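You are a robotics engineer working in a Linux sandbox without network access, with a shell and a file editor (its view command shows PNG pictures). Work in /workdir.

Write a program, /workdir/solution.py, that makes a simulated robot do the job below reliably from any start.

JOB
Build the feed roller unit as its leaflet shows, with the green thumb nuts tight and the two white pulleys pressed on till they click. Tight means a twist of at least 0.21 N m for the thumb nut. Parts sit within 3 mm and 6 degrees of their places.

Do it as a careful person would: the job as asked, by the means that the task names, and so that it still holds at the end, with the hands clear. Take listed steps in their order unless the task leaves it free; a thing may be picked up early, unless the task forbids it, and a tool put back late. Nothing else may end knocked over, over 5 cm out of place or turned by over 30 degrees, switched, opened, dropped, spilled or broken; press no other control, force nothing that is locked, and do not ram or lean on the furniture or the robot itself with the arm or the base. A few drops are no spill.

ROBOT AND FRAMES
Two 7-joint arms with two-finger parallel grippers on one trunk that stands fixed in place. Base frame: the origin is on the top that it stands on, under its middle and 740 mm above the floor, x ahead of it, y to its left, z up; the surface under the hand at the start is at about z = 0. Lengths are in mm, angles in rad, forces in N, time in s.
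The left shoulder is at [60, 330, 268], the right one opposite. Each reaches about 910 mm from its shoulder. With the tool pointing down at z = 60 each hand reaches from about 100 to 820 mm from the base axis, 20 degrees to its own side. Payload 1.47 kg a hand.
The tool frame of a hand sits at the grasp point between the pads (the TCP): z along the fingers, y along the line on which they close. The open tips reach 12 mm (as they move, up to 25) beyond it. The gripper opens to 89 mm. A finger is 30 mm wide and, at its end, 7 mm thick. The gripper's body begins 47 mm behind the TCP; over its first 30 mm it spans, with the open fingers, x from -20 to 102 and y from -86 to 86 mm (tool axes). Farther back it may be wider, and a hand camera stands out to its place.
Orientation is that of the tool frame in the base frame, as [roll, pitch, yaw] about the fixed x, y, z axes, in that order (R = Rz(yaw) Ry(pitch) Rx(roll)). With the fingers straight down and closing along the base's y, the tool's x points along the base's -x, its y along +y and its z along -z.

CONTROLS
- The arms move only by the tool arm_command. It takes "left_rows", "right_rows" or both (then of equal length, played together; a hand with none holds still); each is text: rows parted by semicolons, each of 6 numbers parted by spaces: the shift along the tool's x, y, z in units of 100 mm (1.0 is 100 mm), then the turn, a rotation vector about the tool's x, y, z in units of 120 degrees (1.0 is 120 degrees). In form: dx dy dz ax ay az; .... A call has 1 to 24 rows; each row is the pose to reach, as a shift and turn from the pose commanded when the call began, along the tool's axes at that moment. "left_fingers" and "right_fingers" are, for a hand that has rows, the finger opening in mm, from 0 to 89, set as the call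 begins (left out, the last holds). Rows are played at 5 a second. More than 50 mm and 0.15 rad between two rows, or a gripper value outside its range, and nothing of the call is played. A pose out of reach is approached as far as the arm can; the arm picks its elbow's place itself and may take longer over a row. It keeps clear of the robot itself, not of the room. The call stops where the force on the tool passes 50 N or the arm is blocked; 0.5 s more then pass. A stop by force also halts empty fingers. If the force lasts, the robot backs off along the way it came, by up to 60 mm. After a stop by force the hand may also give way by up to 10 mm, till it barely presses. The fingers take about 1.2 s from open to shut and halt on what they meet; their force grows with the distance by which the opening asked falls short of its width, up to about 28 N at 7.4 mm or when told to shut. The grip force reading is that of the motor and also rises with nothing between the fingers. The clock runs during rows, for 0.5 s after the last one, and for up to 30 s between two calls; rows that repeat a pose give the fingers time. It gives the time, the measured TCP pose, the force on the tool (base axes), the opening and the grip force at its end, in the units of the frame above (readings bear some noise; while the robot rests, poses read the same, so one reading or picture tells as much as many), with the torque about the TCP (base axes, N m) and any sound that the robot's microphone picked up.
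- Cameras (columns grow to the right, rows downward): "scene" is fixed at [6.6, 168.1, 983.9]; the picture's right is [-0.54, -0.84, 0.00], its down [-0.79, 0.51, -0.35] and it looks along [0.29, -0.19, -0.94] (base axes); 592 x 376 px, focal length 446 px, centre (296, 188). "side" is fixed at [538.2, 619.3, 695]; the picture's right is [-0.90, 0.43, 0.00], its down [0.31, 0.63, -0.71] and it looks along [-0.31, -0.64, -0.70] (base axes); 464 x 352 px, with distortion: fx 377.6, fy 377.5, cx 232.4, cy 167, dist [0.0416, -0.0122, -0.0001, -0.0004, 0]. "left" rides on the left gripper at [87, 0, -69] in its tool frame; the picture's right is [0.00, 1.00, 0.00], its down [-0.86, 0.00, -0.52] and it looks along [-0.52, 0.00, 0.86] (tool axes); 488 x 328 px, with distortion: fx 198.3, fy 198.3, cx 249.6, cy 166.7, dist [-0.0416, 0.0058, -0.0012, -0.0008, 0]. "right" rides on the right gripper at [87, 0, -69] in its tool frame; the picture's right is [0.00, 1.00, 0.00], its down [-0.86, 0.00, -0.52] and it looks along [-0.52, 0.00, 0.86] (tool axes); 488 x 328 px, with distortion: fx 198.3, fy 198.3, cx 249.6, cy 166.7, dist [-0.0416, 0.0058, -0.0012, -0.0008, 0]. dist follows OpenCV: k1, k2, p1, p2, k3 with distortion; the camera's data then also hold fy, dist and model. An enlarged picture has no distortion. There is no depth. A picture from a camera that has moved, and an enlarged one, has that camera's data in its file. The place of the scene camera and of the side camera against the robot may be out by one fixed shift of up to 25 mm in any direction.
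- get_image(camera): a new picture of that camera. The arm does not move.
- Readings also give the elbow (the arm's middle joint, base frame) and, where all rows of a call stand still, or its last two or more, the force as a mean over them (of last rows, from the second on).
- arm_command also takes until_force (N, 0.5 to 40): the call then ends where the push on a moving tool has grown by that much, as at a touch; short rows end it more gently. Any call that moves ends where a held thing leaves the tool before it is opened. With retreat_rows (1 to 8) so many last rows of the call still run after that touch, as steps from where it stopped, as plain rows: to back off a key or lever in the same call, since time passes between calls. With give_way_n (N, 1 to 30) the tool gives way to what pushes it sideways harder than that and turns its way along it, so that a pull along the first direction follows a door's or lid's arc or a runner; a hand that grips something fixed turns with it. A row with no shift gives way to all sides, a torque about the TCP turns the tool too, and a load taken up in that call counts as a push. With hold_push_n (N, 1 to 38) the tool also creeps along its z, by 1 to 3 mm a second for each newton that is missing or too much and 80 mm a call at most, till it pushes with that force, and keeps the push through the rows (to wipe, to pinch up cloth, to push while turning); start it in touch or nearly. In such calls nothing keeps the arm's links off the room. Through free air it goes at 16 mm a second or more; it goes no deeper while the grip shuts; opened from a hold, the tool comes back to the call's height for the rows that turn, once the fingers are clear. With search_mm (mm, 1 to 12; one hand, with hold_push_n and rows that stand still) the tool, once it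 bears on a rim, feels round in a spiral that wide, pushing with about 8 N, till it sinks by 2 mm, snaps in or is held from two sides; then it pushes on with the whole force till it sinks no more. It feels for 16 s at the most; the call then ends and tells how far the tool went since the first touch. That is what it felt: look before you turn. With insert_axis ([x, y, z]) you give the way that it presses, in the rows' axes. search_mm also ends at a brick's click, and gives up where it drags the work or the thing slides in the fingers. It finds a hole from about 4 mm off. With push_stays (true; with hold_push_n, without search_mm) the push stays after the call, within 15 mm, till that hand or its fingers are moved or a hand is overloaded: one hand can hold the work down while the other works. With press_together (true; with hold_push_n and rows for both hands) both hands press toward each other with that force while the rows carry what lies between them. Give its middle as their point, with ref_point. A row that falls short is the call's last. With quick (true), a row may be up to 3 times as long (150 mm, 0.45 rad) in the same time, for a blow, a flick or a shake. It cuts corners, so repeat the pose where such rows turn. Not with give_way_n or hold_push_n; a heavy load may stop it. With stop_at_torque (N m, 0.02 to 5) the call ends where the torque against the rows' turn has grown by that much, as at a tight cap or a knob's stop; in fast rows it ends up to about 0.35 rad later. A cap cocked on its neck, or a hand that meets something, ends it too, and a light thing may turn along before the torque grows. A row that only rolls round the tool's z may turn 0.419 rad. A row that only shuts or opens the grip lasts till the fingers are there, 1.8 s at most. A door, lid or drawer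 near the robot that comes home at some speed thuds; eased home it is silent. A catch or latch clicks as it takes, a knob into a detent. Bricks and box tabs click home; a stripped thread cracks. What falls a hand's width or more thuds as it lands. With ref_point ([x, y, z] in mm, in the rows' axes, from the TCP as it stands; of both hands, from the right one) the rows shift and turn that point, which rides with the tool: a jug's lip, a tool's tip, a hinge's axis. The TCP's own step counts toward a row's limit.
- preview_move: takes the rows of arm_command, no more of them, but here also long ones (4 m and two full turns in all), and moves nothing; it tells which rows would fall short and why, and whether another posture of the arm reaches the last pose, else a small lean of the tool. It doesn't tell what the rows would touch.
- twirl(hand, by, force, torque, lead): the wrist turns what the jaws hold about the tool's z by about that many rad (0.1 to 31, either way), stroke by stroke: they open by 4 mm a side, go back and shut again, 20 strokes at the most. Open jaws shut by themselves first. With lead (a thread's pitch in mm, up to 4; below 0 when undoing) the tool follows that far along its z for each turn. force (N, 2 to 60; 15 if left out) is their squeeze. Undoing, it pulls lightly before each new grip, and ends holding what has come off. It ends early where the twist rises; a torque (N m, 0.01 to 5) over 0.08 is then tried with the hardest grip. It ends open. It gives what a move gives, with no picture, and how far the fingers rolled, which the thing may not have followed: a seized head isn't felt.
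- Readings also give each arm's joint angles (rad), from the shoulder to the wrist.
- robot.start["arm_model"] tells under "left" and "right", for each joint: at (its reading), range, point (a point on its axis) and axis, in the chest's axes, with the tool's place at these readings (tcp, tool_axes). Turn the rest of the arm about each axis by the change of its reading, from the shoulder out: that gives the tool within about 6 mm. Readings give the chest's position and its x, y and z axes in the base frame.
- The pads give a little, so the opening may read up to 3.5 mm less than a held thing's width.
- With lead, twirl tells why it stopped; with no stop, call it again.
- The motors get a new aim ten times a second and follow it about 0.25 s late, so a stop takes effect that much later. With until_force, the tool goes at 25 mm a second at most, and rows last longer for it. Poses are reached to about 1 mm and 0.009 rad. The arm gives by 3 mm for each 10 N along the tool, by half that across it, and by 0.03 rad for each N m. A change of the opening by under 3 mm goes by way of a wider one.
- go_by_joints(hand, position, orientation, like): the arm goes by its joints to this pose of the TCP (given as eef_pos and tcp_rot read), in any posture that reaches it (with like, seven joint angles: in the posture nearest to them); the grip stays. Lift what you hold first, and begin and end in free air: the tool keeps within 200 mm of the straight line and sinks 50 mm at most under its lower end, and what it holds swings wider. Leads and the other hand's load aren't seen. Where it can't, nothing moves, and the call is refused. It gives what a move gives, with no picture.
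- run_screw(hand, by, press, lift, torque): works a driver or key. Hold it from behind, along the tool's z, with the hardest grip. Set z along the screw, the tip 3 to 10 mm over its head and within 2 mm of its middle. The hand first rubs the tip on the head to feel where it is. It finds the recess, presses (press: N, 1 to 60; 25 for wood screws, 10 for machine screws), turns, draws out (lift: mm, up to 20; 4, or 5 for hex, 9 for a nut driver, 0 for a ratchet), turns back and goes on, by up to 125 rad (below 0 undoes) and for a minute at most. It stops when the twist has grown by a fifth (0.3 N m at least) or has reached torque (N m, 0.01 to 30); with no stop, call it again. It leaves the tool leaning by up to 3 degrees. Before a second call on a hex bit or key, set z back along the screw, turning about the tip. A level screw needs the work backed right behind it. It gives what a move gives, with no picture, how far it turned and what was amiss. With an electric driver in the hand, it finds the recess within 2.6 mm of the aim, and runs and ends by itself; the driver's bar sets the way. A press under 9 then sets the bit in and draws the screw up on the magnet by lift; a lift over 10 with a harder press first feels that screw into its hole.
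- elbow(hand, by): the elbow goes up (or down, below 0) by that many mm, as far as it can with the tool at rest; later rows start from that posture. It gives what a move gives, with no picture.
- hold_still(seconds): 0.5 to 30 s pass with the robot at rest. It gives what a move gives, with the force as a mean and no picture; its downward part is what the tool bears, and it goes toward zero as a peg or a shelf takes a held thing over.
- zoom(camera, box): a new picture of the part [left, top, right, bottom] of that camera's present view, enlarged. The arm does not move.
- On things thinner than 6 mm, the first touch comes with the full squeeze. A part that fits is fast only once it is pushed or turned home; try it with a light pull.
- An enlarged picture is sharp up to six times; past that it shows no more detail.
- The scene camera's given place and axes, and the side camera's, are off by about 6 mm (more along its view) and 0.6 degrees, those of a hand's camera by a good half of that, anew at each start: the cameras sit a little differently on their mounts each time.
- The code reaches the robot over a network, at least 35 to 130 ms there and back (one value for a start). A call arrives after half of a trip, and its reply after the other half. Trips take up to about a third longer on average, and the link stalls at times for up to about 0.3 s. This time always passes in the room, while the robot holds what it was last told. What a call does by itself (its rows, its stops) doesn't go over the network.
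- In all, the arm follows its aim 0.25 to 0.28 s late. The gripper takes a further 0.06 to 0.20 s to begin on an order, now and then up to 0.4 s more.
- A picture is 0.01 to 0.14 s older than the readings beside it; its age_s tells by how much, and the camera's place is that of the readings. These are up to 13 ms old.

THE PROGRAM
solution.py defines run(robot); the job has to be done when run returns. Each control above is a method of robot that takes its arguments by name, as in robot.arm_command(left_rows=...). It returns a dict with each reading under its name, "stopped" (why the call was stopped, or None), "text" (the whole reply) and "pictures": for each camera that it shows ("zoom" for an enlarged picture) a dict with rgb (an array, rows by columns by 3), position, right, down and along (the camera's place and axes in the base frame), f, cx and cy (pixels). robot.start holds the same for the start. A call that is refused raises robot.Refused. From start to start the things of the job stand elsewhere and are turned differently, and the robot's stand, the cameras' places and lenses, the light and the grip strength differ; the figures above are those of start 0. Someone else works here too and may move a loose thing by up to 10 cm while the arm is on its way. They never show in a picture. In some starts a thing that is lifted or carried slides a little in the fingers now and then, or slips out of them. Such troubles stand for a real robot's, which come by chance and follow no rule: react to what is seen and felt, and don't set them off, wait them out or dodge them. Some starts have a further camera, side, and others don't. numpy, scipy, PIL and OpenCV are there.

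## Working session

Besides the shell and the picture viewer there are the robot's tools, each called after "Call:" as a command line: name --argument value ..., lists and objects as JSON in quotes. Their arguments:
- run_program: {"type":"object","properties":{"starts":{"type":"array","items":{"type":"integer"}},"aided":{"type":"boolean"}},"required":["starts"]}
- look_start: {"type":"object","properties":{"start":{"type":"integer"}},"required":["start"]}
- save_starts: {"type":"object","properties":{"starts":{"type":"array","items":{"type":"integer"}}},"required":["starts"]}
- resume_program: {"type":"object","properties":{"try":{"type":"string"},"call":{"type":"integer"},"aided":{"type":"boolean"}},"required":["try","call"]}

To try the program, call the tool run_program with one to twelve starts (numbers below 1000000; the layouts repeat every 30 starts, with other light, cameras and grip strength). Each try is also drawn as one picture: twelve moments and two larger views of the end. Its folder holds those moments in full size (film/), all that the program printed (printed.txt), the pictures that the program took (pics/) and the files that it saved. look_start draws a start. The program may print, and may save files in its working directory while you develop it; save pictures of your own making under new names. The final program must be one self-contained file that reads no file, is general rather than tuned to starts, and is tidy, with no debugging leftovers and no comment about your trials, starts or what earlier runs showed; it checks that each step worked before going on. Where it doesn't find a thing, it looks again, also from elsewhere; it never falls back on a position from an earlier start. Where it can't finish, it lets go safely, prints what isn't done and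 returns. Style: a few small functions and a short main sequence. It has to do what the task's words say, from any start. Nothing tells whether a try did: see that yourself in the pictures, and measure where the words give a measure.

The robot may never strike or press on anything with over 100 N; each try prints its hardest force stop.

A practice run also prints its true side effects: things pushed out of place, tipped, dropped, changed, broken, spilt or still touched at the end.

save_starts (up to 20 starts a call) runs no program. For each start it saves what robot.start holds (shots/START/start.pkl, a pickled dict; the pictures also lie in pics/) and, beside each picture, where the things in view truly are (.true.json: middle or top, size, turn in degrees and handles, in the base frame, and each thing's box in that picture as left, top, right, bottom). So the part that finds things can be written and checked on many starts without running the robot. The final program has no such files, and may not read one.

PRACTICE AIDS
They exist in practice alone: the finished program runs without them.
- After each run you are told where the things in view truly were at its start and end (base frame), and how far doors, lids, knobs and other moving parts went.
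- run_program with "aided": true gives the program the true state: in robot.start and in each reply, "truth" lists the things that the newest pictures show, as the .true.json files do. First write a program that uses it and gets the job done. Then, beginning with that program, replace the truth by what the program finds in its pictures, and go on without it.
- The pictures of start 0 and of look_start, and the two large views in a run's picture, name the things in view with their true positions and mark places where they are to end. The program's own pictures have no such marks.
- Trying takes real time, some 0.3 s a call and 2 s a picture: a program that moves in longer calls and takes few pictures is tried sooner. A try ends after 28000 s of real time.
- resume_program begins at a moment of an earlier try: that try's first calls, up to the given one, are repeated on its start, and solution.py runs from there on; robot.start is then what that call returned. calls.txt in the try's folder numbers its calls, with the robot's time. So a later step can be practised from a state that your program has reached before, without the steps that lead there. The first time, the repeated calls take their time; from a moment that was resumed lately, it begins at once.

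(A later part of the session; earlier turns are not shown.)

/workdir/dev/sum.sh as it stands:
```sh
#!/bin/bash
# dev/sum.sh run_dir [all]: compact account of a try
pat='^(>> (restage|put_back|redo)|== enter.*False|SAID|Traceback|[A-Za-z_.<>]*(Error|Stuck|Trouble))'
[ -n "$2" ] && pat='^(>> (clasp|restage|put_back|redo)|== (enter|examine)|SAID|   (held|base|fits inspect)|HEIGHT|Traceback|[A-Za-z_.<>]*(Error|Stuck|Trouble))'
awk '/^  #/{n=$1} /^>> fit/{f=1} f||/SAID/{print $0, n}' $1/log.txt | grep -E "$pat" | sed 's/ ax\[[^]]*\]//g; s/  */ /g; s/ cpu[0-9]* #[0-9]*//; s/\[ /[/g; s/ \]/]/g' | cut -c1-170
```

Call:
run_program --starts '[41,42,44,55,32,37,40,45,46,47,52,54]'

```text
start 41: the program ran to its end; ended at 1788 s after 905 calls; force stops 0; side effects: none; picture: runs/025_start41/film.png
truly, at the start (base frame, mm): bronze bush middle [301.0, 378.0, 17.0], turned 103.0 degrees; roller shaft middle [382.0, 252.0, 75.0], turned 90.0 degrees; feed roller middle [150.0, 368.0, 11.0], turned -65.0 degrees; feed roller middle [406.0, 126.0, 11.0], turned -88.0 degrees; short sleeve middle [435.0, 215.0, 15.0], turned -177.0 degrees; long pillar middle [382.0, 364.0, 52.0], turned 90.0 degrees; bronze bush middle [443.0, 305.0, 9.0], turned -96.0 degrees; bronze bush middle [338.0, -177.0, 17.0], turned -45.0 degrees; roller shaft middle [405.0, -49.0, 75.0], turned 86.0 degrees; feed roller middle [107.0, 247.0, 11.0], turned 15.0 degrees; feed roller middle [150.0, 58.0, 11.0], turned -96.0 degrees; short sleeve middle [312.0, -99.0, 23.0], turned -90.0 degrees; long pillar middle [398.0, -161.0, 52.0], turned 86.0 degrees; bronze bush middle [127.0, 131.0, 9.0], turned -163.0 degrees; top plate middle [355.0, 111.0, 5.0], turned -90.0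 degrees; thumb nut middle [229.0, 452.0, 8.0], turned -163.0 degrees
truly, at the end (base frame, mm): bronze bush middle [262.0, 93.0, 16.0], turned 45.0 degrees; roller shaft middle [263.0, 128.0, 73.0], turned -22.0 degrees; feed roller middle [264.0, 128.0, 88.0], turned -166.0 degrees; feed roller middle [262.0, 94.0, 36.0], turned -177.0 degrees; short sleeve middle [262.0, 94.0, 62.0], turned -2.0 degrees; long pillar middle [261.0, 45.0, 60.0], turned -60.0 degrees; bronze bush middle [265.0, 128.0, 123.0], turned 76.0 degrees; bronze bush middle [331.0, -188.0, 9.0], turned -22.0 degrees; roller shaft middle [262.0, 94.0, 73.0], turned 68.0 degrees; feed roller middle [262.0, 94.0, 88.0], turned -15.0 degrees; feed roller middle [262.0, 128.0, 36.0], turned -96.0 degrees; short sleeve middle [263.0, 128.0, 62.0], turned -103.0 degrees; long pillar middle [262.0, 176.0, 60.0], turned 105.0 degrees; bronze bush middle [262.0, 127.0, 16.0], turned -121.0 degrees; top plate middle [261.0, 111.0, 109.0], turned -90.0 degrees; thumb nut middle [261.0, 177.0, 122.0], turned 180.0 degrees
the bronze bush slipped out of the fingers
the bronze bush is not on the unit
Given up: the bronze bush does not go home. Not fitted: bronze bush, bronze bush, pulley, pulley
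done 15 calls 905 clock 1787.9 real 2028 cpu 182

start 42: the program ran to its end; ended at 1566 s after 779 calls; force stops 0; side effects: none; picture: runs/025_start42/film.png
truly, at the start (base frame, mm): bronze bush middle [409.0, 258.0, 9.0], turned -168.0 degrees; roller shaft middle [369.0, 88.0, 75.0], turned 88.0 degrees; feed roller middle [132.0, 130.0, 11.0], turned 76.0 degrees; feed roller middle [202.0, 341.0, 11.0], turned 135.0 degrees; short sleeve middle [80.0, 50.0, 15.0], turned 76.0 degrees; long pillar middle [374.0, 200.0, 52.0], turned 88.0 degrees; bronze bush middle [439.0, -7.0, 9.0], turned -140.0 degrees; bronze bush middle [93.0, -142.0, 9.0], turned 39.0 degrees; roller shaft middle [382.0, -182.0, 75.0], turned 90.0 degrees; feed roller middle [186.0, -192.0, 19.0], turned -12.0 degrees; feed roller middle [430.0, -78.0, 11.0], turned -101.0 degrees; short sleeve middle [342.0, -338.0, 15.0], turned -159.0 degrees; long pillar middle [382.0, -294.0, 52.0], turned 90.0 degrees; bronze bush middle [85.0, -68.0, 9.0], turned -148.0 degrees; top plate middle [352.0, -40.0, 5.0], turned -93.0 degrees; thumb nut middle [342.0, -39.0, 18.0], turned -74.0 degrees
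truly, at the end (base frame, mm): bronze bush middle [262.0, -23.0, 114.0], turned 52.0 degrees; roller shaft middle [261.0, -57.0, 73.0], turned 2.0 degrees; feed roller middle [261.0, -57.0, 36.0], turned 117.0 degrees; feed roller middle [261.0, -57.0, 88.0], turned 129.0 degrees; short sleeve middle [261.0, -57.0, 62.0], turned 133.0 degrees; long pillar middle [261.0, 26.0, 60.0], turned 34.0 degrees; bronze bush middle [261.0, -57.0, 16.0], turned -74.0 degrees; bronze bush middle [261.0, -57.0, 114.0], turned 91.0 degrees; roller shaft middle [262.0, -23.0, 73.0], turned 41.0 degrees; feed roller middle [262.0, -23.0, 88.0], turned -127.0 degrees; feed roller middle [261.0, -23.0, 36.0], turned -63.0 degrees; short sleeve middle [261.0, -23.0, 62.0], turned -114.0 degrees; long pillar middle [261.0, -106.0, 60.0], turned 97.0 degrees; bronze bush middle [261.0, -23.0, 16.0], turned -153.0 degrees; top plate middle [261.0, -40.0, 109.0], turned -90.0 degrees; thumb nut middle [261.0, 26.0, 122.0], turned 29.0 degrees
done 19 calls 779 clock 1565.6 real 1786 cpu 137

start 44: the program ran to its end; ended at 1498 s after 682 calls; force stops 0; side effects: none; picture: runs/025_start44/film.png
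truly, at the start (base frame, mm): bronze bush middle [2.0, 171.0, 9.0], turned 81.0 degrees; roller shaft middle [360.0, 45.0, 75.0], turned 89.0 degrees; feed roller middle [462.0, 174.0, 11.0], turned -118.0 degrees; feed roller middle [302.0, 200.0, 11.0], turned 56.0 degrees; short sleeve middle [83.0, 132.0, 15.0], turned 172.0 degrees; long pillar middle [363.0, 157.0, 52.0], turned 89.0 degrees; bronze bush middle [160.0, -31.0, 9.0], turned 138.0 degrees; bronze bush middle [430.0, -61.0, 9.0], turned -99.0 degrees; roller shaft middle [382.0, -232.0, 75.0], turned 90.0 degrees; feed roller middle [463.0, -350.0, 11.0], turned 107.0 degrees; feed roller middle [240.0, -249.0, 19.0], turned 14.0 degrees; short sleeve middle [107.0, 46.0, 15.0], turned -151.0 degrees; long pillar middle [382.0, -344.0, 52.0], turned 90.0 degrees; bronze bush middle [263.0, -387.0, 9.0], turned 50.0 degrees; top plate middle [371.0, -89.0, 5.0], turned -90.0 degrees; thumb nut middle [441.0, -194.0, 8.0], turned -1.0 degrees
truly, at the end (base frame, mm): bronze bush middle [262.0, -73.0, 114.0], turned -34.0 degrees; roller shaft middle [262.0, -73.0, 73.0], turned 48.0 degrees; feed roller middle [262.0, -72.0, 36.0], turned -136.0 degrees; feed roller middle [261.0, -107.0, 36.0], turned -38.0 degrees; short sleeve middle [262.0, -107.0, 62.0], turned -122.0 degrees; long pillar middle [261.0, -24.0, 60.0], turned 11.0 degrees; bronze bush middle [261.0, -72.0, 16.0], turned 38.0 degrees; bronze bush middle [262.0, -107.0, 16.0], turned -14.0 degrees; roller shaft middle [262.0, -107.0, 73.0], turned -35.0 degrees; feed roller middle [262.0, -72.0, 88.0], turned -163.0 degrees; feed roller middle [262.0, -107.0, 88.0], turned -100.0 degrees; short sleeve middle [262.0, -72.0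, 62.0], turned 109.0 degrees; long pillar middle [262.0, -156.0, 60.0], turned -144.0 degrees; bronze bush middle [262.0, -107.0, 114.0], turned 44.0 degrees; top plate middle [262.0, -90.0, 109.0], turned -90.0 degrees; thumb nut middle [262.0, -24.0, 122.0], turned 50.0 degrees
done 19 calls 682 clock 1498.0 real 1711 cpu 123

start 55: the program ran to its end; ended at 1691 s after 825 calls; force stops 0; side effects: none; picture: runs/025_start55/film.png
truly, at the start (base frame, mm): bronze bush middle [99.0, 238.0, 9.0], turned 83.0 degrees; roller shaft middle [367.0, 307.0, 75.0], turned 93.0 degrees; feed roller middle [237.0, 440.0, 17.0], turned -66.0 degrees; feed roller middle [182.0, 221.0, 11.0], turned 72.0 degrees; short sleeve middle [333.0, 97.0, 15.0], turned 174.0 degrees; long pillar middle [362.0, 419.0, 52.0], turned 93.0 degrees; bronze bush middle [175.0, 131.0, 9.0], turned 153.0 degrees; bronze bush middle [316.0, -91.0, 17.0], turned -111.0 degrees; roller shaft middle [382.0, -32.0, 75.0], turned 90.0 degrees; feed roller middle [133.0, 38.0, 11.0], turned 148.0 degrees; feed roller middle [145.0, -187.0, 11.0], turned -40.0 degrees; short sleeve middle [383.0, -111.0, 23.0], turned 174.0 degrees; long pillar middle [382.0, -144.0, 52.0], turned 90.0 degrees; bronze bush middle [71.0, -75.0, 9.0], turned -155.0 degrees; top plate middle [412.0, 112.0, 5.0], turned -111.0 degrees; thumb nut middle [335.0, 148.0, 8.0], turned -8.0 degrees
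truly, at the end (base frame, mm): bronze bush middle [261.0, 93.0, 114.0], turned -25.0 degrees; roller shaft middle [261.0, 128.0, 73.0], turned 9.0 degrees; feed roller middle [260.0, 93.0, 88.0], turned 98.0 degrees; feed roller middle [261.0, 128.0, 88.0], turned 58.0 degrees; short sleeve middle [260.0, 93.0, 62.0], turned 46.0 degrees; long pillar middle [260.0, 45.0, 60.0], turned -94.0 degrees; bronze bush middle [261.0, 127.0, 114.0], turned 83.0 degrees; bronze bush middle [261.0, 128.0, 16.0], turned -81.0 degrees; roller shaft middle [260.0, 93.0, 73.0], turned 105.0 degrees; feed roller middle [261.0, 128.0, 36.0], turned -96.0 degrees; feed roller middle [260.0, 94.0, 36.0], turned 167.0 degrees; short sleeve middle [261.0, 128.0, 62.0], turned -12.0 degrees; long pillar middle [262.0, 176.0, 60.0], turned 35.0 degrees; bronze bush middle [260.0, 94.0, 16.0], turned 161.0 degrees; top plate middle [261.0, 110.0, 109.0], turned 90.0 degrees; thumb nut middle [260.0, 45.0, 122.0], turned 8.0 degrees
done 19 calls 825 clock 1690.7 real 1895 cpu 171

start 32: the program ran to its end; ended at 2320 s after 1133 calls; force stops 0; side effects: none; picture: runs/025_start32/film.png
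truly, at the start (base frame, mm): bronze bush middle [106.0, 6.0, 9.0], turned 62.0 degrees; roller shaft middle [382.0, -48.0, 75.0], turned 90.0 degrees; feed roller middle [402.0, -153.0, 11.0], turned -179.0 degrees; feed roller middle [342.0, -102.0, 11.0], turned -171.0 degrees; short sleeve middle [74.0, -92.0, 15.0], turned 143.0 degrees; long pillar middle [382.0, 64.0, 52.0], turned 90.0 degrees; bronze bush middle [248.0, 162.0, 9.0], turned 4.0 degrees; bronze bush middle [103.0, -154.0, 9.0], turned 131.0 degrees; roller shaft middle [382.0, -332.0, 75.0], turned 90.0 degrees; feed roller middle [424.0, -418.0, 11.0], turned -109.0 degrees; feed roller middle [423.0, -270.0, 11.0], turned -107.0 degrees; short sleeve middle [152.0, -526.0, 15.0], turned -137.0 degrees; long pillar middle [382.0, -444.0, 52.0], turned 90.0 degrees; bronze bush middle [86.0, -221.0, 9.0], turned 134.0 degrees; top plate middle [358.0, -210.0, 5.0], turned -92.0 degrees; thumb nut middle [352.0, 15.0, 16.0], turned 124.0 degrees
truly, at the end (base frame, mm): bronze bush middle [263.0, -190.0, 114.0], turned 113.0 degrees; roller shaft middle [263.0, -224.0, 73.0], turned -76.0 degrees; feed roller middle [263.0, -224.0, 36.0], turned 47.0 degrees; feed roller middle [263.0, -224.0, 88.0], turned -176.0 degrees; short sleeve middle [262.0, -190.0, 62.0], turned 66.0 degrees; long pillar middle [263.0, -141.0, 60.0], turned -12.0 degrees; bronze bush middle [262.0, -190.0, 16.0], turned 53.0 degrees; bronze bush middle [262.0, -224.0, 16.0], turned -172.0 degrees; roller shaft middle [263.0, -190.0, 73.0], turned -39.0 degrees; feed roller middle [262.0, -190.0, 36.0], turned -71.0 degrees; feed roller middle [263.0, -190.0, 88.0], turned 19.0 degrees; short sleeve middle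 [263.0, -224.0, 62.0], turned 84.0 degrees; long pillar middle [263.0, -273.0, 60.0], turned -132.0 degrees; bronze bush middle [263.0, -224.0, 114.0], turned -115.0 degrees; top plate middle [263.0, -207.0, 109.0], turned -90.0 degrees; thumb nut middle [262.0, -141.0, 122.0], turned -179.0 degrees
the bronze bush is not where it was
the roller shaft is not on the unit
the roller shaft slipped out of the fingers
done 19 calls 1133 clock 2319.6 real 2380 cpu 288

start 37: the program ran to its end; ended at 2708 s after 1494 calls; force stops 0; side effects: none; picture: runs/025_start37/film.png
truly, at the start (base frame, mm): bronze bush middle [237.0, 37.0, 9.0], turned 82.0 degrees; roller shaft middle [382.0, -148.0, 75.0], turned 90.0 degrees; feed roller middle [96.0, -147.0, 11.0], turned -45.0 degrees; feed roller middle [335.0, -242.0, 11.0], turned -49.0 degrees; short sleeve middle [445.0, -100.0, 15.0], turned 56.0 degrees; long pillar middle [382.0, -36.0, 52.0], turned 90.0 degrees; bronze bush middle [118.0, 54.0, 9.0], turned -178.0 degrees; bronze bush middle [423.0, -361.0, 9.0], turned -1.0 degrees; roller shaft middle [315.0, -427.0, 75.0], turned 92.0 degrees; feed roller middle [113.0, -432.0, 19.0], turned -75.0 degrees; feed roller middle [271.0, -545.0, 19.0], turned -26.0 degrees; short sleeve middle [334.0, -485.0, 23.0], turned -76.0 degrees; long pillar middle [319.0, -539.0, 52.0], turned 92.0 degrees; bronze bush middle [250.0, -495.0, 17.0], turned -179.0 degrees; top plate middle [382.0, -290.0, 5.0], turned -90.0 degrees; thumb nut middle [175.0, -218.0, 8.0], turned -130.0 degrees
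truly, at the end (base frame, mm): bronze bush middle [262.0, -307.0, 114.0], turned -33.0 degrees; roller shaft middle [262.0, -273.0, 73.0], turned -32.0 degrees; feed roller middle [262.0, -273.0, 88.0], turned -123.0 degrees; feed roller middle [262.0, -307.0, 36.0], turned -144.0 degrees; short sleeve middle [262.0, -307.0, 62.0], turned -119.0 degrees; long pillar middle [262.0, -224.0, 60.0], turned -23.0 degrees; bronze bush middle [261.0, -307.0, 16.0], turned -105.0 degrees; bronze bush middle [262.0, -273.0, 114.0], turned -62.0 degrees; roller shaft middle [262.0, -307.0, 73.0], turned 13.0 degrees; feed roller middle [262.0, -307.0, 88.0], turned -129.0 degrees; feed roller middle [261.0, -273.0, 36.0], turned -133.0 degrees; short sleeve middle [262.0, -273.0, 62.0], turned -35.0 degrees; long pillar middle [262.0, -356.0, 60.0], turned 169.0 degrees; bronze bush middle [261.0, -273.0, 16.0], turned 9.0 degrees; top plate middle [262.0, -290.0, 109.0], turned 90.0 degrees; thumb nut middle [262.0, -356.0, 122.0], turned 76.0 degrees
the bronze bush is not where it was
the bronze bush does not go in
done 19 calls 1494 clock 2707.6 real 2679 cpu 249

start 40: the program ran to its end; ended at 1677 s after 835 calls; force stops 0; side effects: none; picture: runs/025_start40/film.png
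truly, at the start (base frame, mm): bronze bush middle [452.0, 167.0, 9.0], turned -1.0 degrees; roller shaft middle [382.0, 252.0, 75.0], turned 90.0 degrees; feed roller middle [532.0, 359.0, 11.0], turned 114.0 degrees; feed roller middle [40.0, 215.0, 11.0], turned -8.0 degrees; short sleeve middle [204.0, 324.0, 23.0], turned -18.0 degrees; long pillar middle [382.0, 364.0, 52.0], turned 90.0 degrees; bronze bush middle [444.0, 282.0, 9.0], turned 3.0 degrees; bronze bush middle [331.0, 13.0, 9.0], turned 145.0 degrees; roller shaft middle [382.0, -32.0, 75.0], turned 90.0 degrees; feed roller middle [188.0, -144.0, 19.0], turned -88.0 degrees; feed roller middle [189.0, 23.0, 11.0], turned -95.0 degrees; short sleeve middle [302.0, -133.0, 23.0], turned 54.0 degrees; long pillar middle [382.0, -144.0, 52.0], turned 90.0 degrees; bronze bush middle [114.0, -61.0, 9.0], turned -21.0 degrees; top plate middle [364.0, 127.0, 5.0], turned -85.0 degrees; thumb nut middle [143.0, 420.0, 8.0], turned -47.0 degrees
truly, at the end (base frame, mm): bronze bush middle [261.0, 93.0, 16.0], turned -156.0 degrees; roller shaft middle [261.0, 127.0, 73.0], turned -108.0 degrees; feed roller middle [261.0, 127.0, 88.0], turned -176.0 degrees; feed roller middle [261.0, 93.0, 88.0], turned 45.0 degrees; short sleeve middle [261.0, 93.0, 62.0], turned -61.0 degrees; long pillar middle [261.0, 44.0, 60.0], turned -119.0 degrees; bronze bush middle [261.0, 93.0, 114.0], turned 82.0 degrees; bronze bush middle [261.0, 127.0, 114.0], turned 79.0 degrees; roller shaft middle [261.0, 93.0, 73.0], turned 30.0 degrees; feed roller middle [261.0, 127.0, 36.0], turned -143.0 degrees; feed roller middle [261.0, 93.0, 36.0], turned -36.0 degrees; short sleeve middle [261.0, 127.0, 62.0], turned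 -48.0 degrees; long pillar middle [261.0, 176.0, 60.0], turned 47.0 degrees; bronze bush middle [261.0, 127.0, 16.0], turned 81.0 degrees; top plate middle [261.0, 110.0, 109.0], turned -90.0 degrees; thumb nut middle [261.0, 44.0, 122.0], turned -10.0 degrees
the bronze bush is not where it was
done 19 calls 835 clock 1677.4 real 1908 cpu 152

start 45: the program ran to its end; ended at 1808 s after 891 calls; force stops 0; side effects: none; picture: runs/025_start45/film.png
truly, at the start (base frame, mm): bronze bush middle [338.0, 81.0, 9.0], turned -146.0 degrees; roller shaft middle [382.0, 152.0, 75.0], turned 90.0 degrees; feed roller middle [501.0, 241.0, 11.0], turned -62.0 degrees; feed roller middle [157.0, 87.0, 11.0], turned 55.0 degrees; short sleeve middle [163.0, 240.0, 9.0], turned 95.0 degrees; long pillar middle [382.0, 264.0, 52.0], turned 90.0 degrees; bronze bush middle [325.0, 267.0, 17.0], turned -39.0 degrees; bronze bush middle [362.0, -83.0, 9.0], turned -86.0 degrees; roller shaft middle [382.0, -132.0, 75.0], turned 90.0 degrees; feed roller middle [159.0, -83.0, 11.0], turned 179.0 degrees; feed roller middle [148.0, -165.0, 11.0], turned -146.0 degrees; short sleeve middle [335.0, -24.0, 15.0], turned 115.0 degrees; long pillar middle [382.0, -244.0, 52.0], turned 90.0 degrees; bronze bush middle [103.0, -223.0, 9.0], turned 156.0 degrees; top plate middle [409.0, 23.0, 5.0], turned -107.0 degrees; thumb nut middle [265.0, 357.0, 8.0], turned -128.0 degrees
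truly, at the end (base frame, mm): bronze bush middle [261.0, -7.0, 16.0], turned 112.0 degrees; roller shaft middle [261.0, -7.0, 73.0], turned 48.0 degrees; feed roller middle [261.0, 27.0, 88.0], turned 112.0 degrees; feed roller middle [261.0, -7.0, 36.0], turned 42.0 degrees; short sleeve middle [261.0, -7.0, 62.0], turned -38.0 degrees; long pillar middle [261.0, 76.0, 60.0], turned -97.0 degrees; bronze bush middle [262.0, 27.0, 16.0], turned -177.0 degrees; bronze bush middle [262.0, 27.0, 114.0], turned -78.0 degrees; roller shaft middle [261.0, 27.0, 73.0], turned 83.0 degrees; feed roller middle [262.0, 27.0, 36.0], turned -149.0 degrees; feed roller middle [261.0, -7.0, 88.0], turned 89.0 degrees; short sleeve middle [261.0, 27.0, 62.0], turned 168.0 degrees; long pillar middle [262.0, -56.0, 60.0], turned 83.0 degrees; bronze bush middle [261.0, -7.0, 114.0], turned -72.0 degrees; top plate middle [261.0, 10.0, 109.0], turned 90.0 degrees; thumb nut middle [262.0, -56.0, 122.0], turned 105.0 degrees
done 19 calls 891 clock 1807.9 real 2056 cpu 203

start 46: the program ran to its end; ended at 1874 s after 927 calls; force stops 0; side effects: carton leaflet was pushed out of place; picture: runs/025_start46/film.png
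truly, at the start (base frame, mm): bronze bush middle [421.0, 367.0, 9.0], turned 116.0 degrees; roller shaft middle [392.0, 544.0, 75.0], turned 90.0 degrees; feed roller middle [289.0, 763.0, 11.0], turned -116.0 degrees; feed roller middle [127.0, 487.0, 11.0], turned 176.0 degrees; short sleeve middle [268.0, 651.0, 23.0], turned 7.0 degrees; long pillar middle [392.0, 656.0, 52.0], turned 90.0 degrees; bronze bush middle [154.0, 639.0, 9.0], turned 35.0 degrees; bronze bush middle [284.0, 168.0, 17.0], turned 164.0 degrees; roller shaft middle [381.0, 268.0, 75.0], turned 90.0 degrees; feed roller middle [59.0, 431.0, 11.0], turned -69.0 degrees; feed roller middle [30.0, 217.0, 11.0], turned 57.0 degrees; short sleeve middle [459.0, 531.0, 15.0], turned 15.0 degrees; long pillar middle [381.0, 156.0, 52.0], turned 90.0 degrees; bronze bush middle [449.0, 225.0, 9.0], turned -122.0 degrees; top plate middle [381.0, 410.0, 5.0], turned -90.0 degrees; thumb nut middle [108.0, 698.0, 8.0], turned 49.0 degrees
truly, at the end (base frame, mm): bronze bush middle [261.0, 428.0, 114.0], turned 12.0 degrees; roller shaft middle [260.0, 393.0, 73.0], turned -97.0 degrees; feed roller middle [260.0, 427.0, 36.0], turned -162.0 degrees; feed roller middle [260.0, 393.0, 36.0], turned 71.0 degrees; short sleeve middle [261.0, 427.0, 62.0], turned -37.0 degrees; long pillar middle [261.0, 476.0, 60.0], turned 83.0 degrees; bronze bush middle [260.0, 393.0, 16.0], turned -49.0 degrees; bronze bush middle [260.0, 427.0, 16.0], turned -150.0 degrees; roller shaft middle [261.0, 427.0, 73.0], turned -37.0 degrees; feed roller middle [260.0, 393.0, 88.0], turned 101.0 degrees; feed roller middle [261.0, 427.0, 88.0], turned -97.0 degrees; short sleeve middle [260.0, 393.0, 62.0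], turned -139.0 degrees; long pillar middle [260.0, 344.0, 60.0], turned 23.0 degrees; bronze bush middle [261.0, 394.0, 114.0], turned 68.0 degrees; top plate middle [261.0, 410.0, 109.0], turned 90.0 degrees; thumb nut middle [260.0, 344.0, 122.0], turned 46.0 degrees
done 19 calls 927 clock 1873.6 real 2079 cpu 213

start 47: the program ran to its end; ended at 1678 s after 914 calls; force stops 0; side effects: none; picture: runs/025_start47/film.png
truly, at the start (base frame, mm): bronze bush middle [53.0, 639.0, 9.0], turned 100.0 degrees; roller shaft middle [382.0, 552.0, 75.0], turned 90.0 degrees; feed roller middle [179.0, 746.0, 11.0], turned 151.0 degrees; feed roller middle [118.0, 581.0, 11.0], turned -161.0 degrees; short sleeve middle [430.0, 421.0, 15.0], turned -37.0 degrees; long pillar middle [382.0, 664.0, 52.0], turned 90.0 degrees; bronze bush middle [112.0, 525.0, 9.0], turned 29.0 degrees; bronze bush middle [212.0, 115.0, 9.0], turned 5.0 degrees; roller shaft middle [361.0, 280.0, 75.0], turned 91.0 degrees; feed roller middle [335.0, 341.0, 11.0], turned -111.0 degrees; feed roller middle [403.0, 106.0, 11.0], turned 91.0 degrees; short sleeve middle [71.0, 433.0, 15.0], turned -79.0 degrees; long pillar middle [364.0, 168.0, 52.0], turned 91.0 degrees; bronze bush middle [439.0, 344.0, 9.0], turned -26.0 degrees; top plate middle [382.0, 410.0, 5.0], turned -90.0 degrees; thumb nut middle [178.0, 418.0, 8.0], turned -55.0 degrees
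truly, at the end (base frame, mm): bronze bush middle [261.0, 427.0, 16.0], turned 83.0 degrees; roller shaft middle [262.0, 393.0, 73.0], turned 21.0 degrees; feed roller middle [261.0, 427.0, 36.0], turned 101.0 degrees; feed roller middle [262.0, 393.0, 36.0], turned -5.0 degrees; short sleeve middle [261.0, 427.0, 62.0], turned 101.0 degrees; long pillar middle [381.0, 664.0, 52.0], turned 90.0 degrees; bronze bush middle [112.0, 525.0, 9.0], turned 29.0 degrees; bronze bush middle [262.0, 393.0, 16.0], turned -6.0 degrees; roller shaft middle [261.0, 427.0, 73.0], turned 12.0 degrees; feed roller middle [262.0, 427.0, 88.0], turned -21.0 degrees; feed roller middle [261.0, 393.0, 58.0], turned -102.0 degrees; short sleeve middle [282.0, 630.0, 17.0], turned 10.0 degrees; long pillar middle [364.0, 167.0, 52.0], turned 91.0 degrees; bronze bush middle [439.0, 344.0, 9.0], turned -26.0 degrees; top plate middle [382.0, 410.0, 5.0], turned -90.0 degrees; thumb nut middle [178.0, 418.0, 8.0], turned -55.0 degrees
the feed roller is not where it was
the short sleeve slipped out of the fingers
the feed roller is not on the unit
Given up: no feed roller is to be found. Not fitted: feed roller, long pillar, long pillar, top plate, thumb n
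done 9 calls 914 clock 1677.6 real 1704 cpu 397

start 52: the program ran to its end; ended at 1834 s after 918 calls; force stops 0; side effects: none; picture: runs/025_start52/film.png
truly, at the start (base frame, mm): bronze bush middle [179.0, 35.0, 9.0], turned -169.0 degrees; roller shaft middle [381.0, 152.0, 75.0], turned 90.0 degrees; feed roller middle [157.0, 86.0, 11.0], turned -95.0 degrees; feed roller middle [491.0, 357.0, 11.0], turned 85.0 degrees; short sleeve middle [112.0, 22.0, 15.0], turned 147.0 degrees; long pillar middle [381.0, 264.0, 52.0], turned 90.0 degrees; bronze bush middle [343.0, 334.0, 9.0], turned 175.0 degrees; bronze bush middle [120.0, -52.0, 9.0], turned -144.0 degrees; roller shaft middle [382.0, -132.0, 75.0], turned 90.0 degrees; feed roller middle [446.0, -281.0, 11.0], turned -63.0 degrees; feed roller middle [89.0, -153.0, 11.0], turned -18.0 degrees; short sleeve middle [184.0, -305.0, 15.0], turned -159.0 degrees; long pillar middle [382.0, -244.0, 52.0], turned 90.0 degrees; bronze bush middle [263.0, -135.0, 17.0], turned 26.0 degrees; top plate middle [69.0, 141.0, 5.0], turned 115.0 degrees; thumb nut middle [417.0, 15.0, 8.0], turned 71.0 degrees
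truly, at the end (base frame, mm): bronze bush middle [262.0, 27.0, 114.0], turned 109.0 degrees; roller shaft middle [262.0, -7.0, 73.0], turned 11.0 degrees; feed roller middle [262.0, -7.0, 36.0], turned 152.0 degrees; feed roller middle [261.0, 27.0, 36.0], turned -57.0 degrees; short sleeve middle [262.0, 27.0, 62.0], turned 23.0 degrees; long pillar middle [261.0, 76.0, 60.0], turned -12.0 degrees; bronze bush middle [262.0, -7.0, 114.0], turned 76.0 degrees; bronze bush middle [262.0, -7.0, 16.0], turned 162.0 degrees; roller shaft middle [261.0, 27.0, 73.0], turned -60.0 degrees; feed roller middle [262.0, 27.0, 88.0], turned 15.0 degrees; feed roller middle [262.0, -7.0, 88.0], turned -75.0 degrees; short sleeve middle [262.0, -7.0, 62.0], turned -56.0 degrees; long pillar middle [261.0, -56.0, 60.0], turned 0.0 degrees; bronze bush middle [262.0, 27.0, 16.0], turned 33.0 degrees; top plate middle [262.0, 10.0, 109.0], turned -90.0 degrees; thumb nut middle [261.0, 76.0, 122.0], turned 55.0 degrees
the bronze bush slipped out of the fingers
the bronze bush is not on the unit
the pulley slipped out of the fingers
the pulley is not in the fingers
the pulley is not where it was
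Given up: the pulley does not go home. Not fitted: pulley
done 18 calls 918 clock 1834.0 real 2002 cpu 204

start 54: the program ran to its end; ended at 1666 s after 791 calls; force stops 0; side effects: none; picture: runs/025_start54/film.png
truly, at the start (base frame, mm): bronze bush middle [360.0, 233.0, 17.0], turned -58.0 degrees; roller shaft middle [346.0, 155.0, 75.0], turned 96.0 degrees; feed roller middle [383.0, 76.0, 11.0], turned -141.0 degrees; feed roller middle [82.0, 44.0, 11.0], turned -157.0 degrees; short sleeve middle [56.0, 155.0, 15.0], turned -102.0 degrees; long pillar middle [335.0, 266.0, 52.0], turned 96.0 degrees; bronze bush middle [287.0, 33.0, 9.0], turned -150.0 degrees; bronze bush middle [95.0, -63.0, 9.0], turned 62.0 degrees; roller shaft middle [332.0, -182.0, 75.0], turned 90.0 degrees; feed roller middle [181.0, -215.0, 19.0], turned -55.0 degrees; feed roller middle [251.0, -321.0, 17.0], turned 10.0 degrees; short sleeve middle [26.0, -201.0, 15.0], turned 23.0 degrees; long pillar middle [332.0, -294.0, 52.0], turned 90.0 degrees; bronze bush middle [426.0, -318.0, 9.0], turned 159.0 degrees; top plate middle [356.0, -44.0, 5.0], turned -98.0 degrees; thumb nut middle [70.0, 205.0, 8.0], turned -25.0 degrees
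truly, at the end (base frame, mm): bronze bush middle [212.0, -23.0, 16.0], turned -39.0 degrees; roller shaft middle [212.0, -23.0, 73.0], turned -54.0 degrees; feed roller middle [212.0, -23.0, 36.0], turned -174.0 degrees; feed roller middle [212.0, -57.0, 36.0], turned 90.0 degrees; short sleeve middle [212.0, -23.0, 62.0], turned 120.0 degrees; long pillar middle [212.0, 27.0, 60.0], turned 8.0 degrees; bronze bush middle [212.0, -57.0, 114.0], turned -105.0 degrees; bronze bush middle [212.0, -57.0, 16.0], turned -27.0 degrees; roller shaft middle [212.0, -57.0, 73.0], turned -29.0 degrees; feed roller middle [212.0, -23.0, 88.0], turned 167.0 degrees; feed roller middle [212.0, -57.0, 88.0], turned -32.0 degrees; short sleeve middle [212.0, -57.0, 62.0], turned -172.0 degrees; long pillar middle [212.0, -106.0, 60.0], turned 156.0 degrees; bronze bush middle [212.0, -23.0, 114.0], turned -101.0 degrees; top plate middle [212.0, -40.0, 109.0], turned -90.0 degrees; thumb nut middle [212.0, -106.0, 122.0], turned -72.0 degrees
done 19 calls 791 clock 1666.0 real 1945 cpu 229
```

```bash
cd /workdir; dev/sum.sh runs/025_start41 all | tail -32
```

```text
 fits inspect nut [261.6 45.5 122.] t0/-108 s0.77 #779
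HEIGHT thumb nut [-0.32 0.52 0.16] #779
>> clasp bush [443.6 304.5 8.6] t0/-81 s0.90 grip 3.4 left pitch 0 tool [443.6 304.5 35.6] tilt 0 yaw 96 held [0. 0. 27.] #779
 held [-0.56 -0. 26.23] -> [1.31 0.07 -0.] [0. -0.18 0.] #793
== enter left [262.1 127.2 139.1] 33.50 -> True #795
 base plate [261.8 110.3 7.1] t0/0 s0.41 shift 1.1 #808
 fits inspect bush [263.6 126.4 123.9] t0/166 s0.55 #808
HEIGHT bronze bush [1.81 -0.84 11.04] #808
>> redo bush [263.6 126.4 123.9] t0/166 s0.55 bronze bush 17.00 #808
>> clasp bush [263.6 126.4 123.9] t0/166 s0.55 grip 2.8 left pitch 0 tool [263.6 126.4 150.9] tilt 0 yaw -90 held [0. 0. 27.] #808
 base plate [261.9 110.1 7.1] t0/0 s0.35 shift 0.0 #828
 fits inspect bush [263. 127.1 126.2] t0/60 s0.53 #828
HEIGHT bronze bush [1.2 -0.22 13.29] #828
>> redo bush [263. 127.1 126.2] t0/60 s0.53 bronze bush 17.00 #828
>> clasp bush [263. 127.1 126.2] t0/60 s0.53 grip 2.6 left pitch 0 tool [263. 127.1 153.2] tilt 0 yaw -90 held [0. 0. 27.] #828
 base plate [262.1 109.9 7.1] t0/0 s0.41 shift 0.5 #848
 fits inspect bush [263. 126.9 125.8] t0/-101 s0.53 #848
HEIGHT bronze bush [1.24 -0.36 12.91] #848
>> redo bush [263. 126.9 125.8] t0/-101 s0.53 bronze bush 17.00 #848
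>> clasp bush [263. 126.9 125.8] t0/-101 s0.53 grip 2.6 left pitch 0 tool [263. 126.9 152.8] tilt 0 yaw -90 held [0. 0. 27.] #848
 base plate [261.9 109.9 7.1] t0/0 s0.37 shift 0.5 #868
 fits inspect bush [262.6 126.6 126.2] t0/-42 s0.49 #868
HEIGHT bronze bush [0.82 -0.7 13.35] #868
>> redo bush [262.6 126.6 126.2] t0/-42 s0.49 bronze bush 17.00 #868
>> clasp bush [262.6 126.6 126.2] t0/-42 s0.49 grip 2.6 left pitch 0 tool [262.6 126.6 153.2] tilt 0 yaw -90 held [0. 0. 27.] #868
 base plate [261.9 110. 7.1] t0/0 s0.44 shift 0.4 #888
 fits inspect bush [263. 127. 125.7] t0/-68 s0.53 #888
HEIGHT bronze bush [1.2 -0.28 12.84] #888
>> redo bush [263. 127. 125.7] t0/-68 s0.53 bronze bush 17.00 #888
>> clasp bush [263. 127. 125.7] t0/-68 s0.53 grip 2.6 left pitch 0 tool [263. 127. 152.7] tilt 0 yaw -90 held [0. 0. 27.] #888
SAID Given up: the bronze bush does not go home. Not fitted: bronze bush, bronze bush, pulley, pulley #901
SAID done 15 calls 905 clock 1787.9 real 2028 cpu 182 #905
```

```bash
cd /workdir; awk '/^  #79[3-9] |^  #80[0-2] |^  #81[3-9] |^  #82[0-2] |^  #83[5-9] |^  #84[0-2] /' runs/025_start41/log.txt | grep -v zoom | cut -c1-200; dev/sum.sh runs/025_start41 all | grep -A12 "clasp plate" | head -30
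```

```text
  #794 arm_command until_force=8 left_rows=1:[-1.4  -0.07 12.   -0.    0.18 -0.  ] -> t1638 p [264.0, 127.2, 181.3] F [-0.2, 0.2, -1.0] T [0.0, -0.02, 0.0] w 21.0 28.1  
  #795 arm_command until_force=5 give_way_n=1.5 left_rows=6:[-0.05 -0.   17.    0.    0.    0.  ] -> t1640 p [264.1, 127.6, 164.1] F [0.3, -0.3, -0.6] T [0.01, 0.01, 0.0] w 21.0 27.9  
  #796 arm_command until_force=7 give_way_n=1.5 left_rows=6:[-0.07 -0.   23.5   0.    0.    0.  ] -> t1642 p [264.7, 126.9, 149.0] F [-0.2, 0.5, 0.6] T [0.02, -0.01, -0.02] w 21.0 27.8 stopped in row 
  #797 arm_command until_force=7 give_way_n=1.5 left_rows=3:[ 0.02 -0.01  8.87  0.    0.    0.  ] -> t1643 p [264.7, 126.9, 148.9] F [-0.5, 0.3, -0.2] T [0.02, 0.01, -0.01] w 21.0 27.7 stopped in row 
  #798 arm_command until_force=7 give_way_n=1.5 left_rows=3:[ 0.02 -0.01  8.77  0.    0.    0.  ] -> t1644 p [264.7, 126.8, 148.9] F [-0.1, 1.1, 0.7] T [0.01, -0.01, -0.01] w 21.0 28.2 stopped in row 
  #799 arm_command until_force=7 give_way_n=1.5 left_rows=3:[ 0.02 -0.01  8.77  0.    0.    0.  ] -> t1645 p [264.8, 126.8, 148.8] F [-0.5, -0.6, 0.3] T [0.01, -0.01, 0.0] w 21.0 28.2 stopped in row 3
  #800 arm_command left_rows=1:[0. 0. 0. 0. 0. 0.] left_fingers=30.0 -> t1646 p [264.8, 126.8, 148.8] F [0.1, -0.3, 0.5] T [0.02, -0.03, 0.0] w 29.4 0.0  
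  #801 arm_command left_rows=4:[ -0.06   0.02 -30.     0.     0.     0.  ] -> t1647 p [264.9, 127.5, 178.8] F [-0.6, 0.0, -0.6] T [0.04, 0.01, 0.01] w 29.4 0.1  
  #802 arm_command left_rows=2:[ -0.07   0.02 -36.21   0.     0.     0.  ] -> t1649 p [265.7, 126.8, 215.7] F [-0.9, 0.0, -0.1] T [0.01, 0.0, 0.01] w 29.4 0.1  
  #813 arm_command until_force=6 left_rows=3:[ 1.03 -0.86 30.    0.    0.    0.  ] -> t1663 p [264.4, 125.2, 171.0] F [-0.4, -0.5, -0.2] T [-0.04, -0.01, 0.0] w 29.4 0.1  
  #814 arm_command until_force=6 left_rows=4:[-0.  0. 20.  0.  0.  0.] -> t1664 p [265.3, 124.6, 151.0] F [0.5, 0.2, 0.1] T [-0.05, 0.01, -0.01] w 29.4 0.0  
  #815 arm_command left_rows=1:[0. 0. 0. 0. 0. 0.] left_fingers=0.0 -> t1666 p [265.1, 124.7, 150.8] F [-0.7, 0.3, 0.1] T [-0.02, 0.05, -0.02] w 21.1 27.5  
  #816 arm_command until_force=7 give_way_n=1.5 left_rows=3:[-0.    0.    9.96  0.    0.    0.  ] -> t1666 p [265.2, 124.6, 150.5] F [-0.2, 0.6, -0.4] T [-0.02, 0.0, 0.02] w 21.1 28.2 stopped in row 3
  #817 arm_command until_force=7 give_way_n=1.5 left_rows=3:[ 0.02 -0.01  9.53  0.    0.    0.  ] -> t1668 p [265.2, 124.5, 150.5] F [-0.3, 1.3, 0.4] T [0.03, 0.01, 0.01] w 21.1 27.5 stopped in row 3:
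  #818 arm_command until_force=7 give_way_n=1.5 left_rows=3:[ 0.02 -0.01  9.53  0.    0.    0.  ] -> t1669 p [265.2, 124.6, 150.5] F [-1.2, 0.2, 0.4] T [0.03, -0.02, -0.01] w 21.1 27.6 stopped in row 
  #819 arm_command until_force=7 give_way_n=1.5 left_rows=3:[ 0.02 -0.01  9.53  0.    0.    0.  ] -> t1670 p [265.2, 124.5, 150.5] F [-0.3, 0.7, 0.3] T [0.03, 0.01, 0.01] w 21.1 28.2 stopped in row 2:
  #820 arm_command left_rows=1:[0. 0. 0. 0. 0. 0.] left_fingers=30.1 -> t1671 p [265.1, 124.5, 150.5] F [-0.4, -0.2, 0.5] T [0.04, -0.03, 0.0] w 29.5 0.1  
  #821 arm_command left_rows=4:[ -0.06   0.05 -30.     0.     0.     0.  ] -> t1672 p [266.3, 124.7, 181.4] F [0.9, -0.2, -0.7] T [-0.02, -0.04, -0.01] w 29.5 0.0  
  #822 arm_command left_rows=2:[ -0.07   0.06 -35.21   0.     0.     0.  ] -> t1674 p [265.7, 125.1, 216.2] F [0.5, -1.1, 0.1] T [-0.01, 0.02, -0.01] w 29.5 0.0  
  #835 arm_command left_rows=1:[0. 0. 0. 0. 0. 0.] left_fingers=0.0 -> t1699 p [265.2, 125.0, 152.4] F [0.5, 0.0, 1.2] T [0.04, 0.01, 0.01] w 21.1 27.4  
  #836 arm_command until_force=7 give_way_n=1.5 left_rows=3:[-0.   -0.   11.88  0.    0.    0.  ] -> t1700 p [265.2, 124.7, 152.3] F [-2.0, 1.2, 1.1] T [0.02, 0.07, 0.02] w 21.1 27.9 stopped in row 2:
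  #837 arm_command until_force=7 give_way_n=1.5 left_rows=3:[ 0.03 -0.02 10.99  0.    0.    0.  ] -> t1701 p [265.2, 124.7, 152.3] F [0.1, 1.2, 0.8] T [0.03, 0.03, 0.02] w 21.1 27.6 stopped in row 3: 
  #838 arm_command until_force=7 give_way_n=1.5 left_rows=3:[ 0.03 -0.02 10.99  0.    0.    0.  ] -> t1702 p [265.1, 124.6, 152.2] F [0.3, 0.8, 0.7] T [0.01, -0.01, -0.02] w 21.1 28.0 stopped in row 2
  #839 arm_command until_force=7 give_way_n=1.5 left_rows=3:[ 0.03 -0.02 10.89  0.    0.    0.  ] -> t1703 p [265.2, 124.6, 152.2] F [0.2, 1.3, 0.3] T [0.01, 0.03, -0.01] w 21.1 28.4 stopped in row 2:
  #840 arm_command left_rows=1:[0. 0. 0. 0. 0. 0.] left_fingers=30.1 -> t1704 p [265.2, 124.6, 152.1] F [-1.3, 0.6, 0.3] T [-0.01, -0.02, 0.01] w 30.4 0.2  
  #841 arm_command left_rows=4:[ -0.09   0.05 -30.     0.     0.     0.  ] -> t1705 p [265.5, 124.2, 181.4] F [0.1, 0.6, 0.3] T [0.01, -0.03, 0.01] w 30.4 0.1  
  #842 arm_command left_rows=2:[ -0.1    0.05 -33.51   0.     0.     0.  ] -> t1706 p [263.7, 124.6, 215.7] F [0.2, 0.0, 0.1] T [-0.03, -0.02, -0.03] w 30.4 0.1  
>> clasp plate [355.1 112. 4.2] t1/-2 s0.68 grip 4.8 left pitch 0 tool [355.4 112. 27.3] tilt 1 yaw -90 held [0. 0. 23.1] #659
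 held [1.03 0. 23.82] -> [-0.33 -0.28 0.] [0. -0.03 -0.] #671
== enter left [261.8 110. 132.] 23.00 -> True #679
 base plate [262.1 109.4 7.1] t0/0 s0.47 shift 0.1 #689
 fits inspect plate [262. 109.8 108.1] t0/-89 s0.72 #689
HEIGHT top plate [-0.03 0.51 -0.08] #689
>> clasp nut [229.4 451.6 7.] t0/-121 s0.77 grip 4.0 left pitch 0 tool [229.4 451.6 31.9] tilt 0 yaw 60 held [0. 0. 24.9] #689
 held [0.08 -0. 24.12] -> [0.16 0.42 3.71] [0. 1.48 -0.] #701
== enter left [261.8 175.9 149.] 13.00 -> True #705
 base plate [262. 110. 7.1] t0/0 s0.44 shift 0.7 #717
 fits inspect nut [261.9 176. 121.] t0/-92 s0.78 #717
HEIGHT thumb nut [-0.17 0.63 -0.16] #717
>> restage nut [159.1 -236.8 8.] t0/-13 s0.74 #717
```

```bash
cd /workdir; dev/sum.sh runs/025_start47 all | grep -A22 "clasp sleeve" | tail -32 | cut -c1-130; ls runs/025_start47/*inspect*
```

```text
 held [0.22 0. 28.11] -> [-2.18 -0.13 -0.] [-0. -0.08 0.] #397
== enter left [261.4 427.8 89.2] 91.00 -> True #399
 base plate [261.2 408.8 7.1] t0/0 s0.63 shift 0.1 #409
 fits inspect sleeve [260.9 425.7 61.4] t0/-29 s0.73 #409
HEIGHT short sleeve [-0.41 -0.2 0.23] #409
>> restage sleeve [70.8 431.5 13.8] t0/-166 s0.92 #409
>> clasp sleeve [70.8 431.5 13.8] t0/-166 s0.92 grip 2.7 left pitch 30 tool [72.5 447.5 36.7] tilt 30 yaw 84 held [-2.5 0. 27.9] #
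 held [-3.28 -0. 27.53] -> [-1.05 -0.41 -0.] [0. 0.14 -0.] #424
== examine sleeve [280. 648.9 23.] t0/180 s1.00 -> sleeve [276.3 648.4 22.4] t0/-8 s0.93 #433
>> clasp sleeve [276.3 648.4 22.4] t0/-8 s0.93 grip 3.7 left pitch 0 tool [276.3 648.4 50.7] tilt 0 yaw 168 held [0. 0. 28.3] #433
SAID the short sleeve slipped out of the fingers #443
 base plate [261.2 408.9 7.1] t0/0 s0.66 shift 0.1 #451
 fits inspect sleeve [261.4 392.1 58.5] t0/-86 s0.47 #451
HEIGHT short sleeve [0.17 0.23 -2.64] #451
>> clasp roller [334.9 340. 10.2] t0/2 s0.87 grip 2.6 left pitch 0 tool [334.9 340. 34.1] tilt 0 yaw 0 held [0. 0. 23.9] #451
 held [-0.87 0. 24.91] -> [-0.21 -0.05 0.] [0. 0.19 -0.] #463
== enter left [261.3 427. 112.] 61.00 -> True #465
 base plate [261.2 408.9 7.1] t0/0 s0.57 shift 0.1 #475
 fits inspect roller [261.5 425.7 86.9] t0/96 s0.76 #475
HEIGHT feed roller [0.2 -0.13 -0.19] #475
>> clasp roller [313. 113.8 10.3] t0/34 s0.87 grip 3.0 left pitch 0 tool [313. 113.9 34.2] tilt 0 yaw -84 held [0. 0. 23.9] #475
 held [0.05 0. 24.21] -> [-1.82 0.04 0.] [0. 0.2 0.] #487
== enter left [261.2 393.7 111.3] 61.00 -> True #489
 base plate [261.1 408.8 7.1] t0/0 s0.55 shift 0.2 #499
 base plate [261.1 408.8 7.1] t0/0 s0.54 shift 0.2 #505
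 base plate [261.2 408.7 7.1] t0/0 s0.55 shift 0.2 #513
 fits inspect roller [260.8 392.1 81.2] t0/139 s0.36 #513
SAID the feed roller is not on the unit #513
== examine roller [313. 113.8 10.3] t0/34 s0.87 -> None #522
== examine roller [250.1 387.5 15.] t0/0 s0.37 -> None #595
== examine roller [470.6 1135.1 19.] t90/165 s0.33 -> None #625
== examine roller [495.5 1034.5 19.] t90/0 s0.25 -> None #658
runs/025_start47/0244_inspect.jpg
runs/025_start47/0267_inspect.jpg
runs/025_start47/0291_inspect.jpg
runs/025_start47/0315_inspect.jpg
runs/025_start47/0361_inspect.jpg
runs/025_start47/0385_inspect.jpg
runs/025_start47/0409_inspect.jpg
runs/025_start47/0451_inspect.jpg
runs/025_start47/0475_inspect.jpg
runs/025_start47/0513_inspect.jpg
```

View /workdir/runs/025_start47/0451_inspect.jpg

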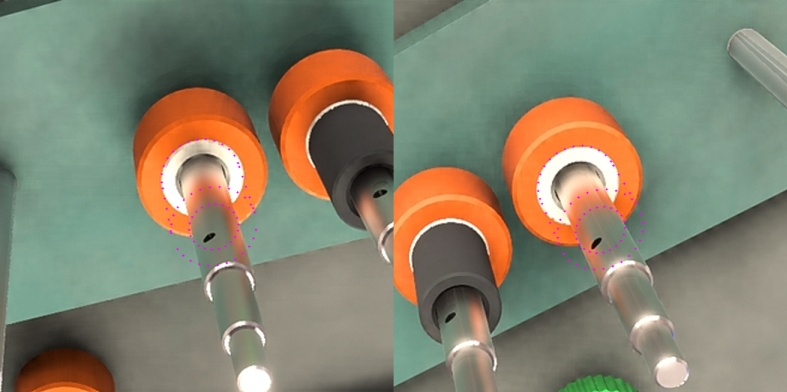

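```bash
cd /workdir; for d in runs/025* runs/021*; do awk '/fits inspect/{l=$0} /^HEIGHT/{split(l,a," "); n=split(l,b,"s"); gsub(/[][]/," "); print a[3], b[n], $NF}' $d/log.txt; done | sort | awk '{c[$1]++; if(c[$1]<=5) s[$1]=s[$1]" "$2"("$3")"} END{for(k in s) print k, c[k], s[k]}'; for d in runs/025* runs/021*; do awk '/fits inspect/{l=$0} /^HEIGHT/{split(l,a," "); gsub(/[][]/," "); print a[3], $NF}' $d/log.txt; done | awk '$2<-1 || $2>1' | sort | tr '\n' ';'
```

```text
pillar 43  0.51(0.99) 0.54(-3.49) 0.55(0.75) 0.57(-0.75) 0.58(0.36)
shaft 52  0.50(3.42) 0.51(1.14) 0.52(1.06) 0.53(0.76) 0.54(0.97)
nut 44  0.52(-3.73) 0.53(-5.15) 0.58(-5.42) 0.61(-5.63) 0.62(-5.48)
plate 20  0.53(0.18) 0.57(0.29) 0.59(0.23) 0.61(0.1) 0.61(0.18)
pulley 38  0.43(-4.13) 0.43(-4.13) 0.44(-3.88) 0.44(-4.19) 0.46(-3.83)
bush 87  0.49(13.35) 0.53(12.84) 0.53(12.91) 0.53(13.29) 0.55(11.04)
roller 91  0.53(-0.06) 0.58(-0.46) 0.59(-0.35) 0.59(-0.37) 0.59(0.5)
sleeve 49  0.47(-2.64) 0.50(2.7) 0.61(-0.38) 0.61(-0.49) 0.61(-0.51)
bush 1.12;bush 11.04;bush 12.84;bush 12.91;bush 13.29;bush 13.35;nut -3.73;nut -5.15;nut -5.42;nut -5.48;nut -5.63;nut 7.67;pillar -1.15;pillar -2.48;pillar -3.49;pillar 1.34;pillar 1.36;pillar 1.56;pillar 1.81;pillar 2.13;pillar 2.7;pulley -3.83;pulley -3.88;pulley -4.13;pulley -4.13;pulley -4.19;pulley 1.25;roller -1.06;roller 1.35;shaft -1.17;shaft -2.02;shaft 1.06;shaft 1.14;shaft 1.21;shaft 1.23;shaft 1.32;shaft 1.42;shaft 1.44;shaft 2.61;shaft 3.14;shaft 3.42;shaft 3.55;sleeve -1.65;sleeve -2.64;sleeve 1.04;sleeve 1.14;sleeve 2.7;
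```

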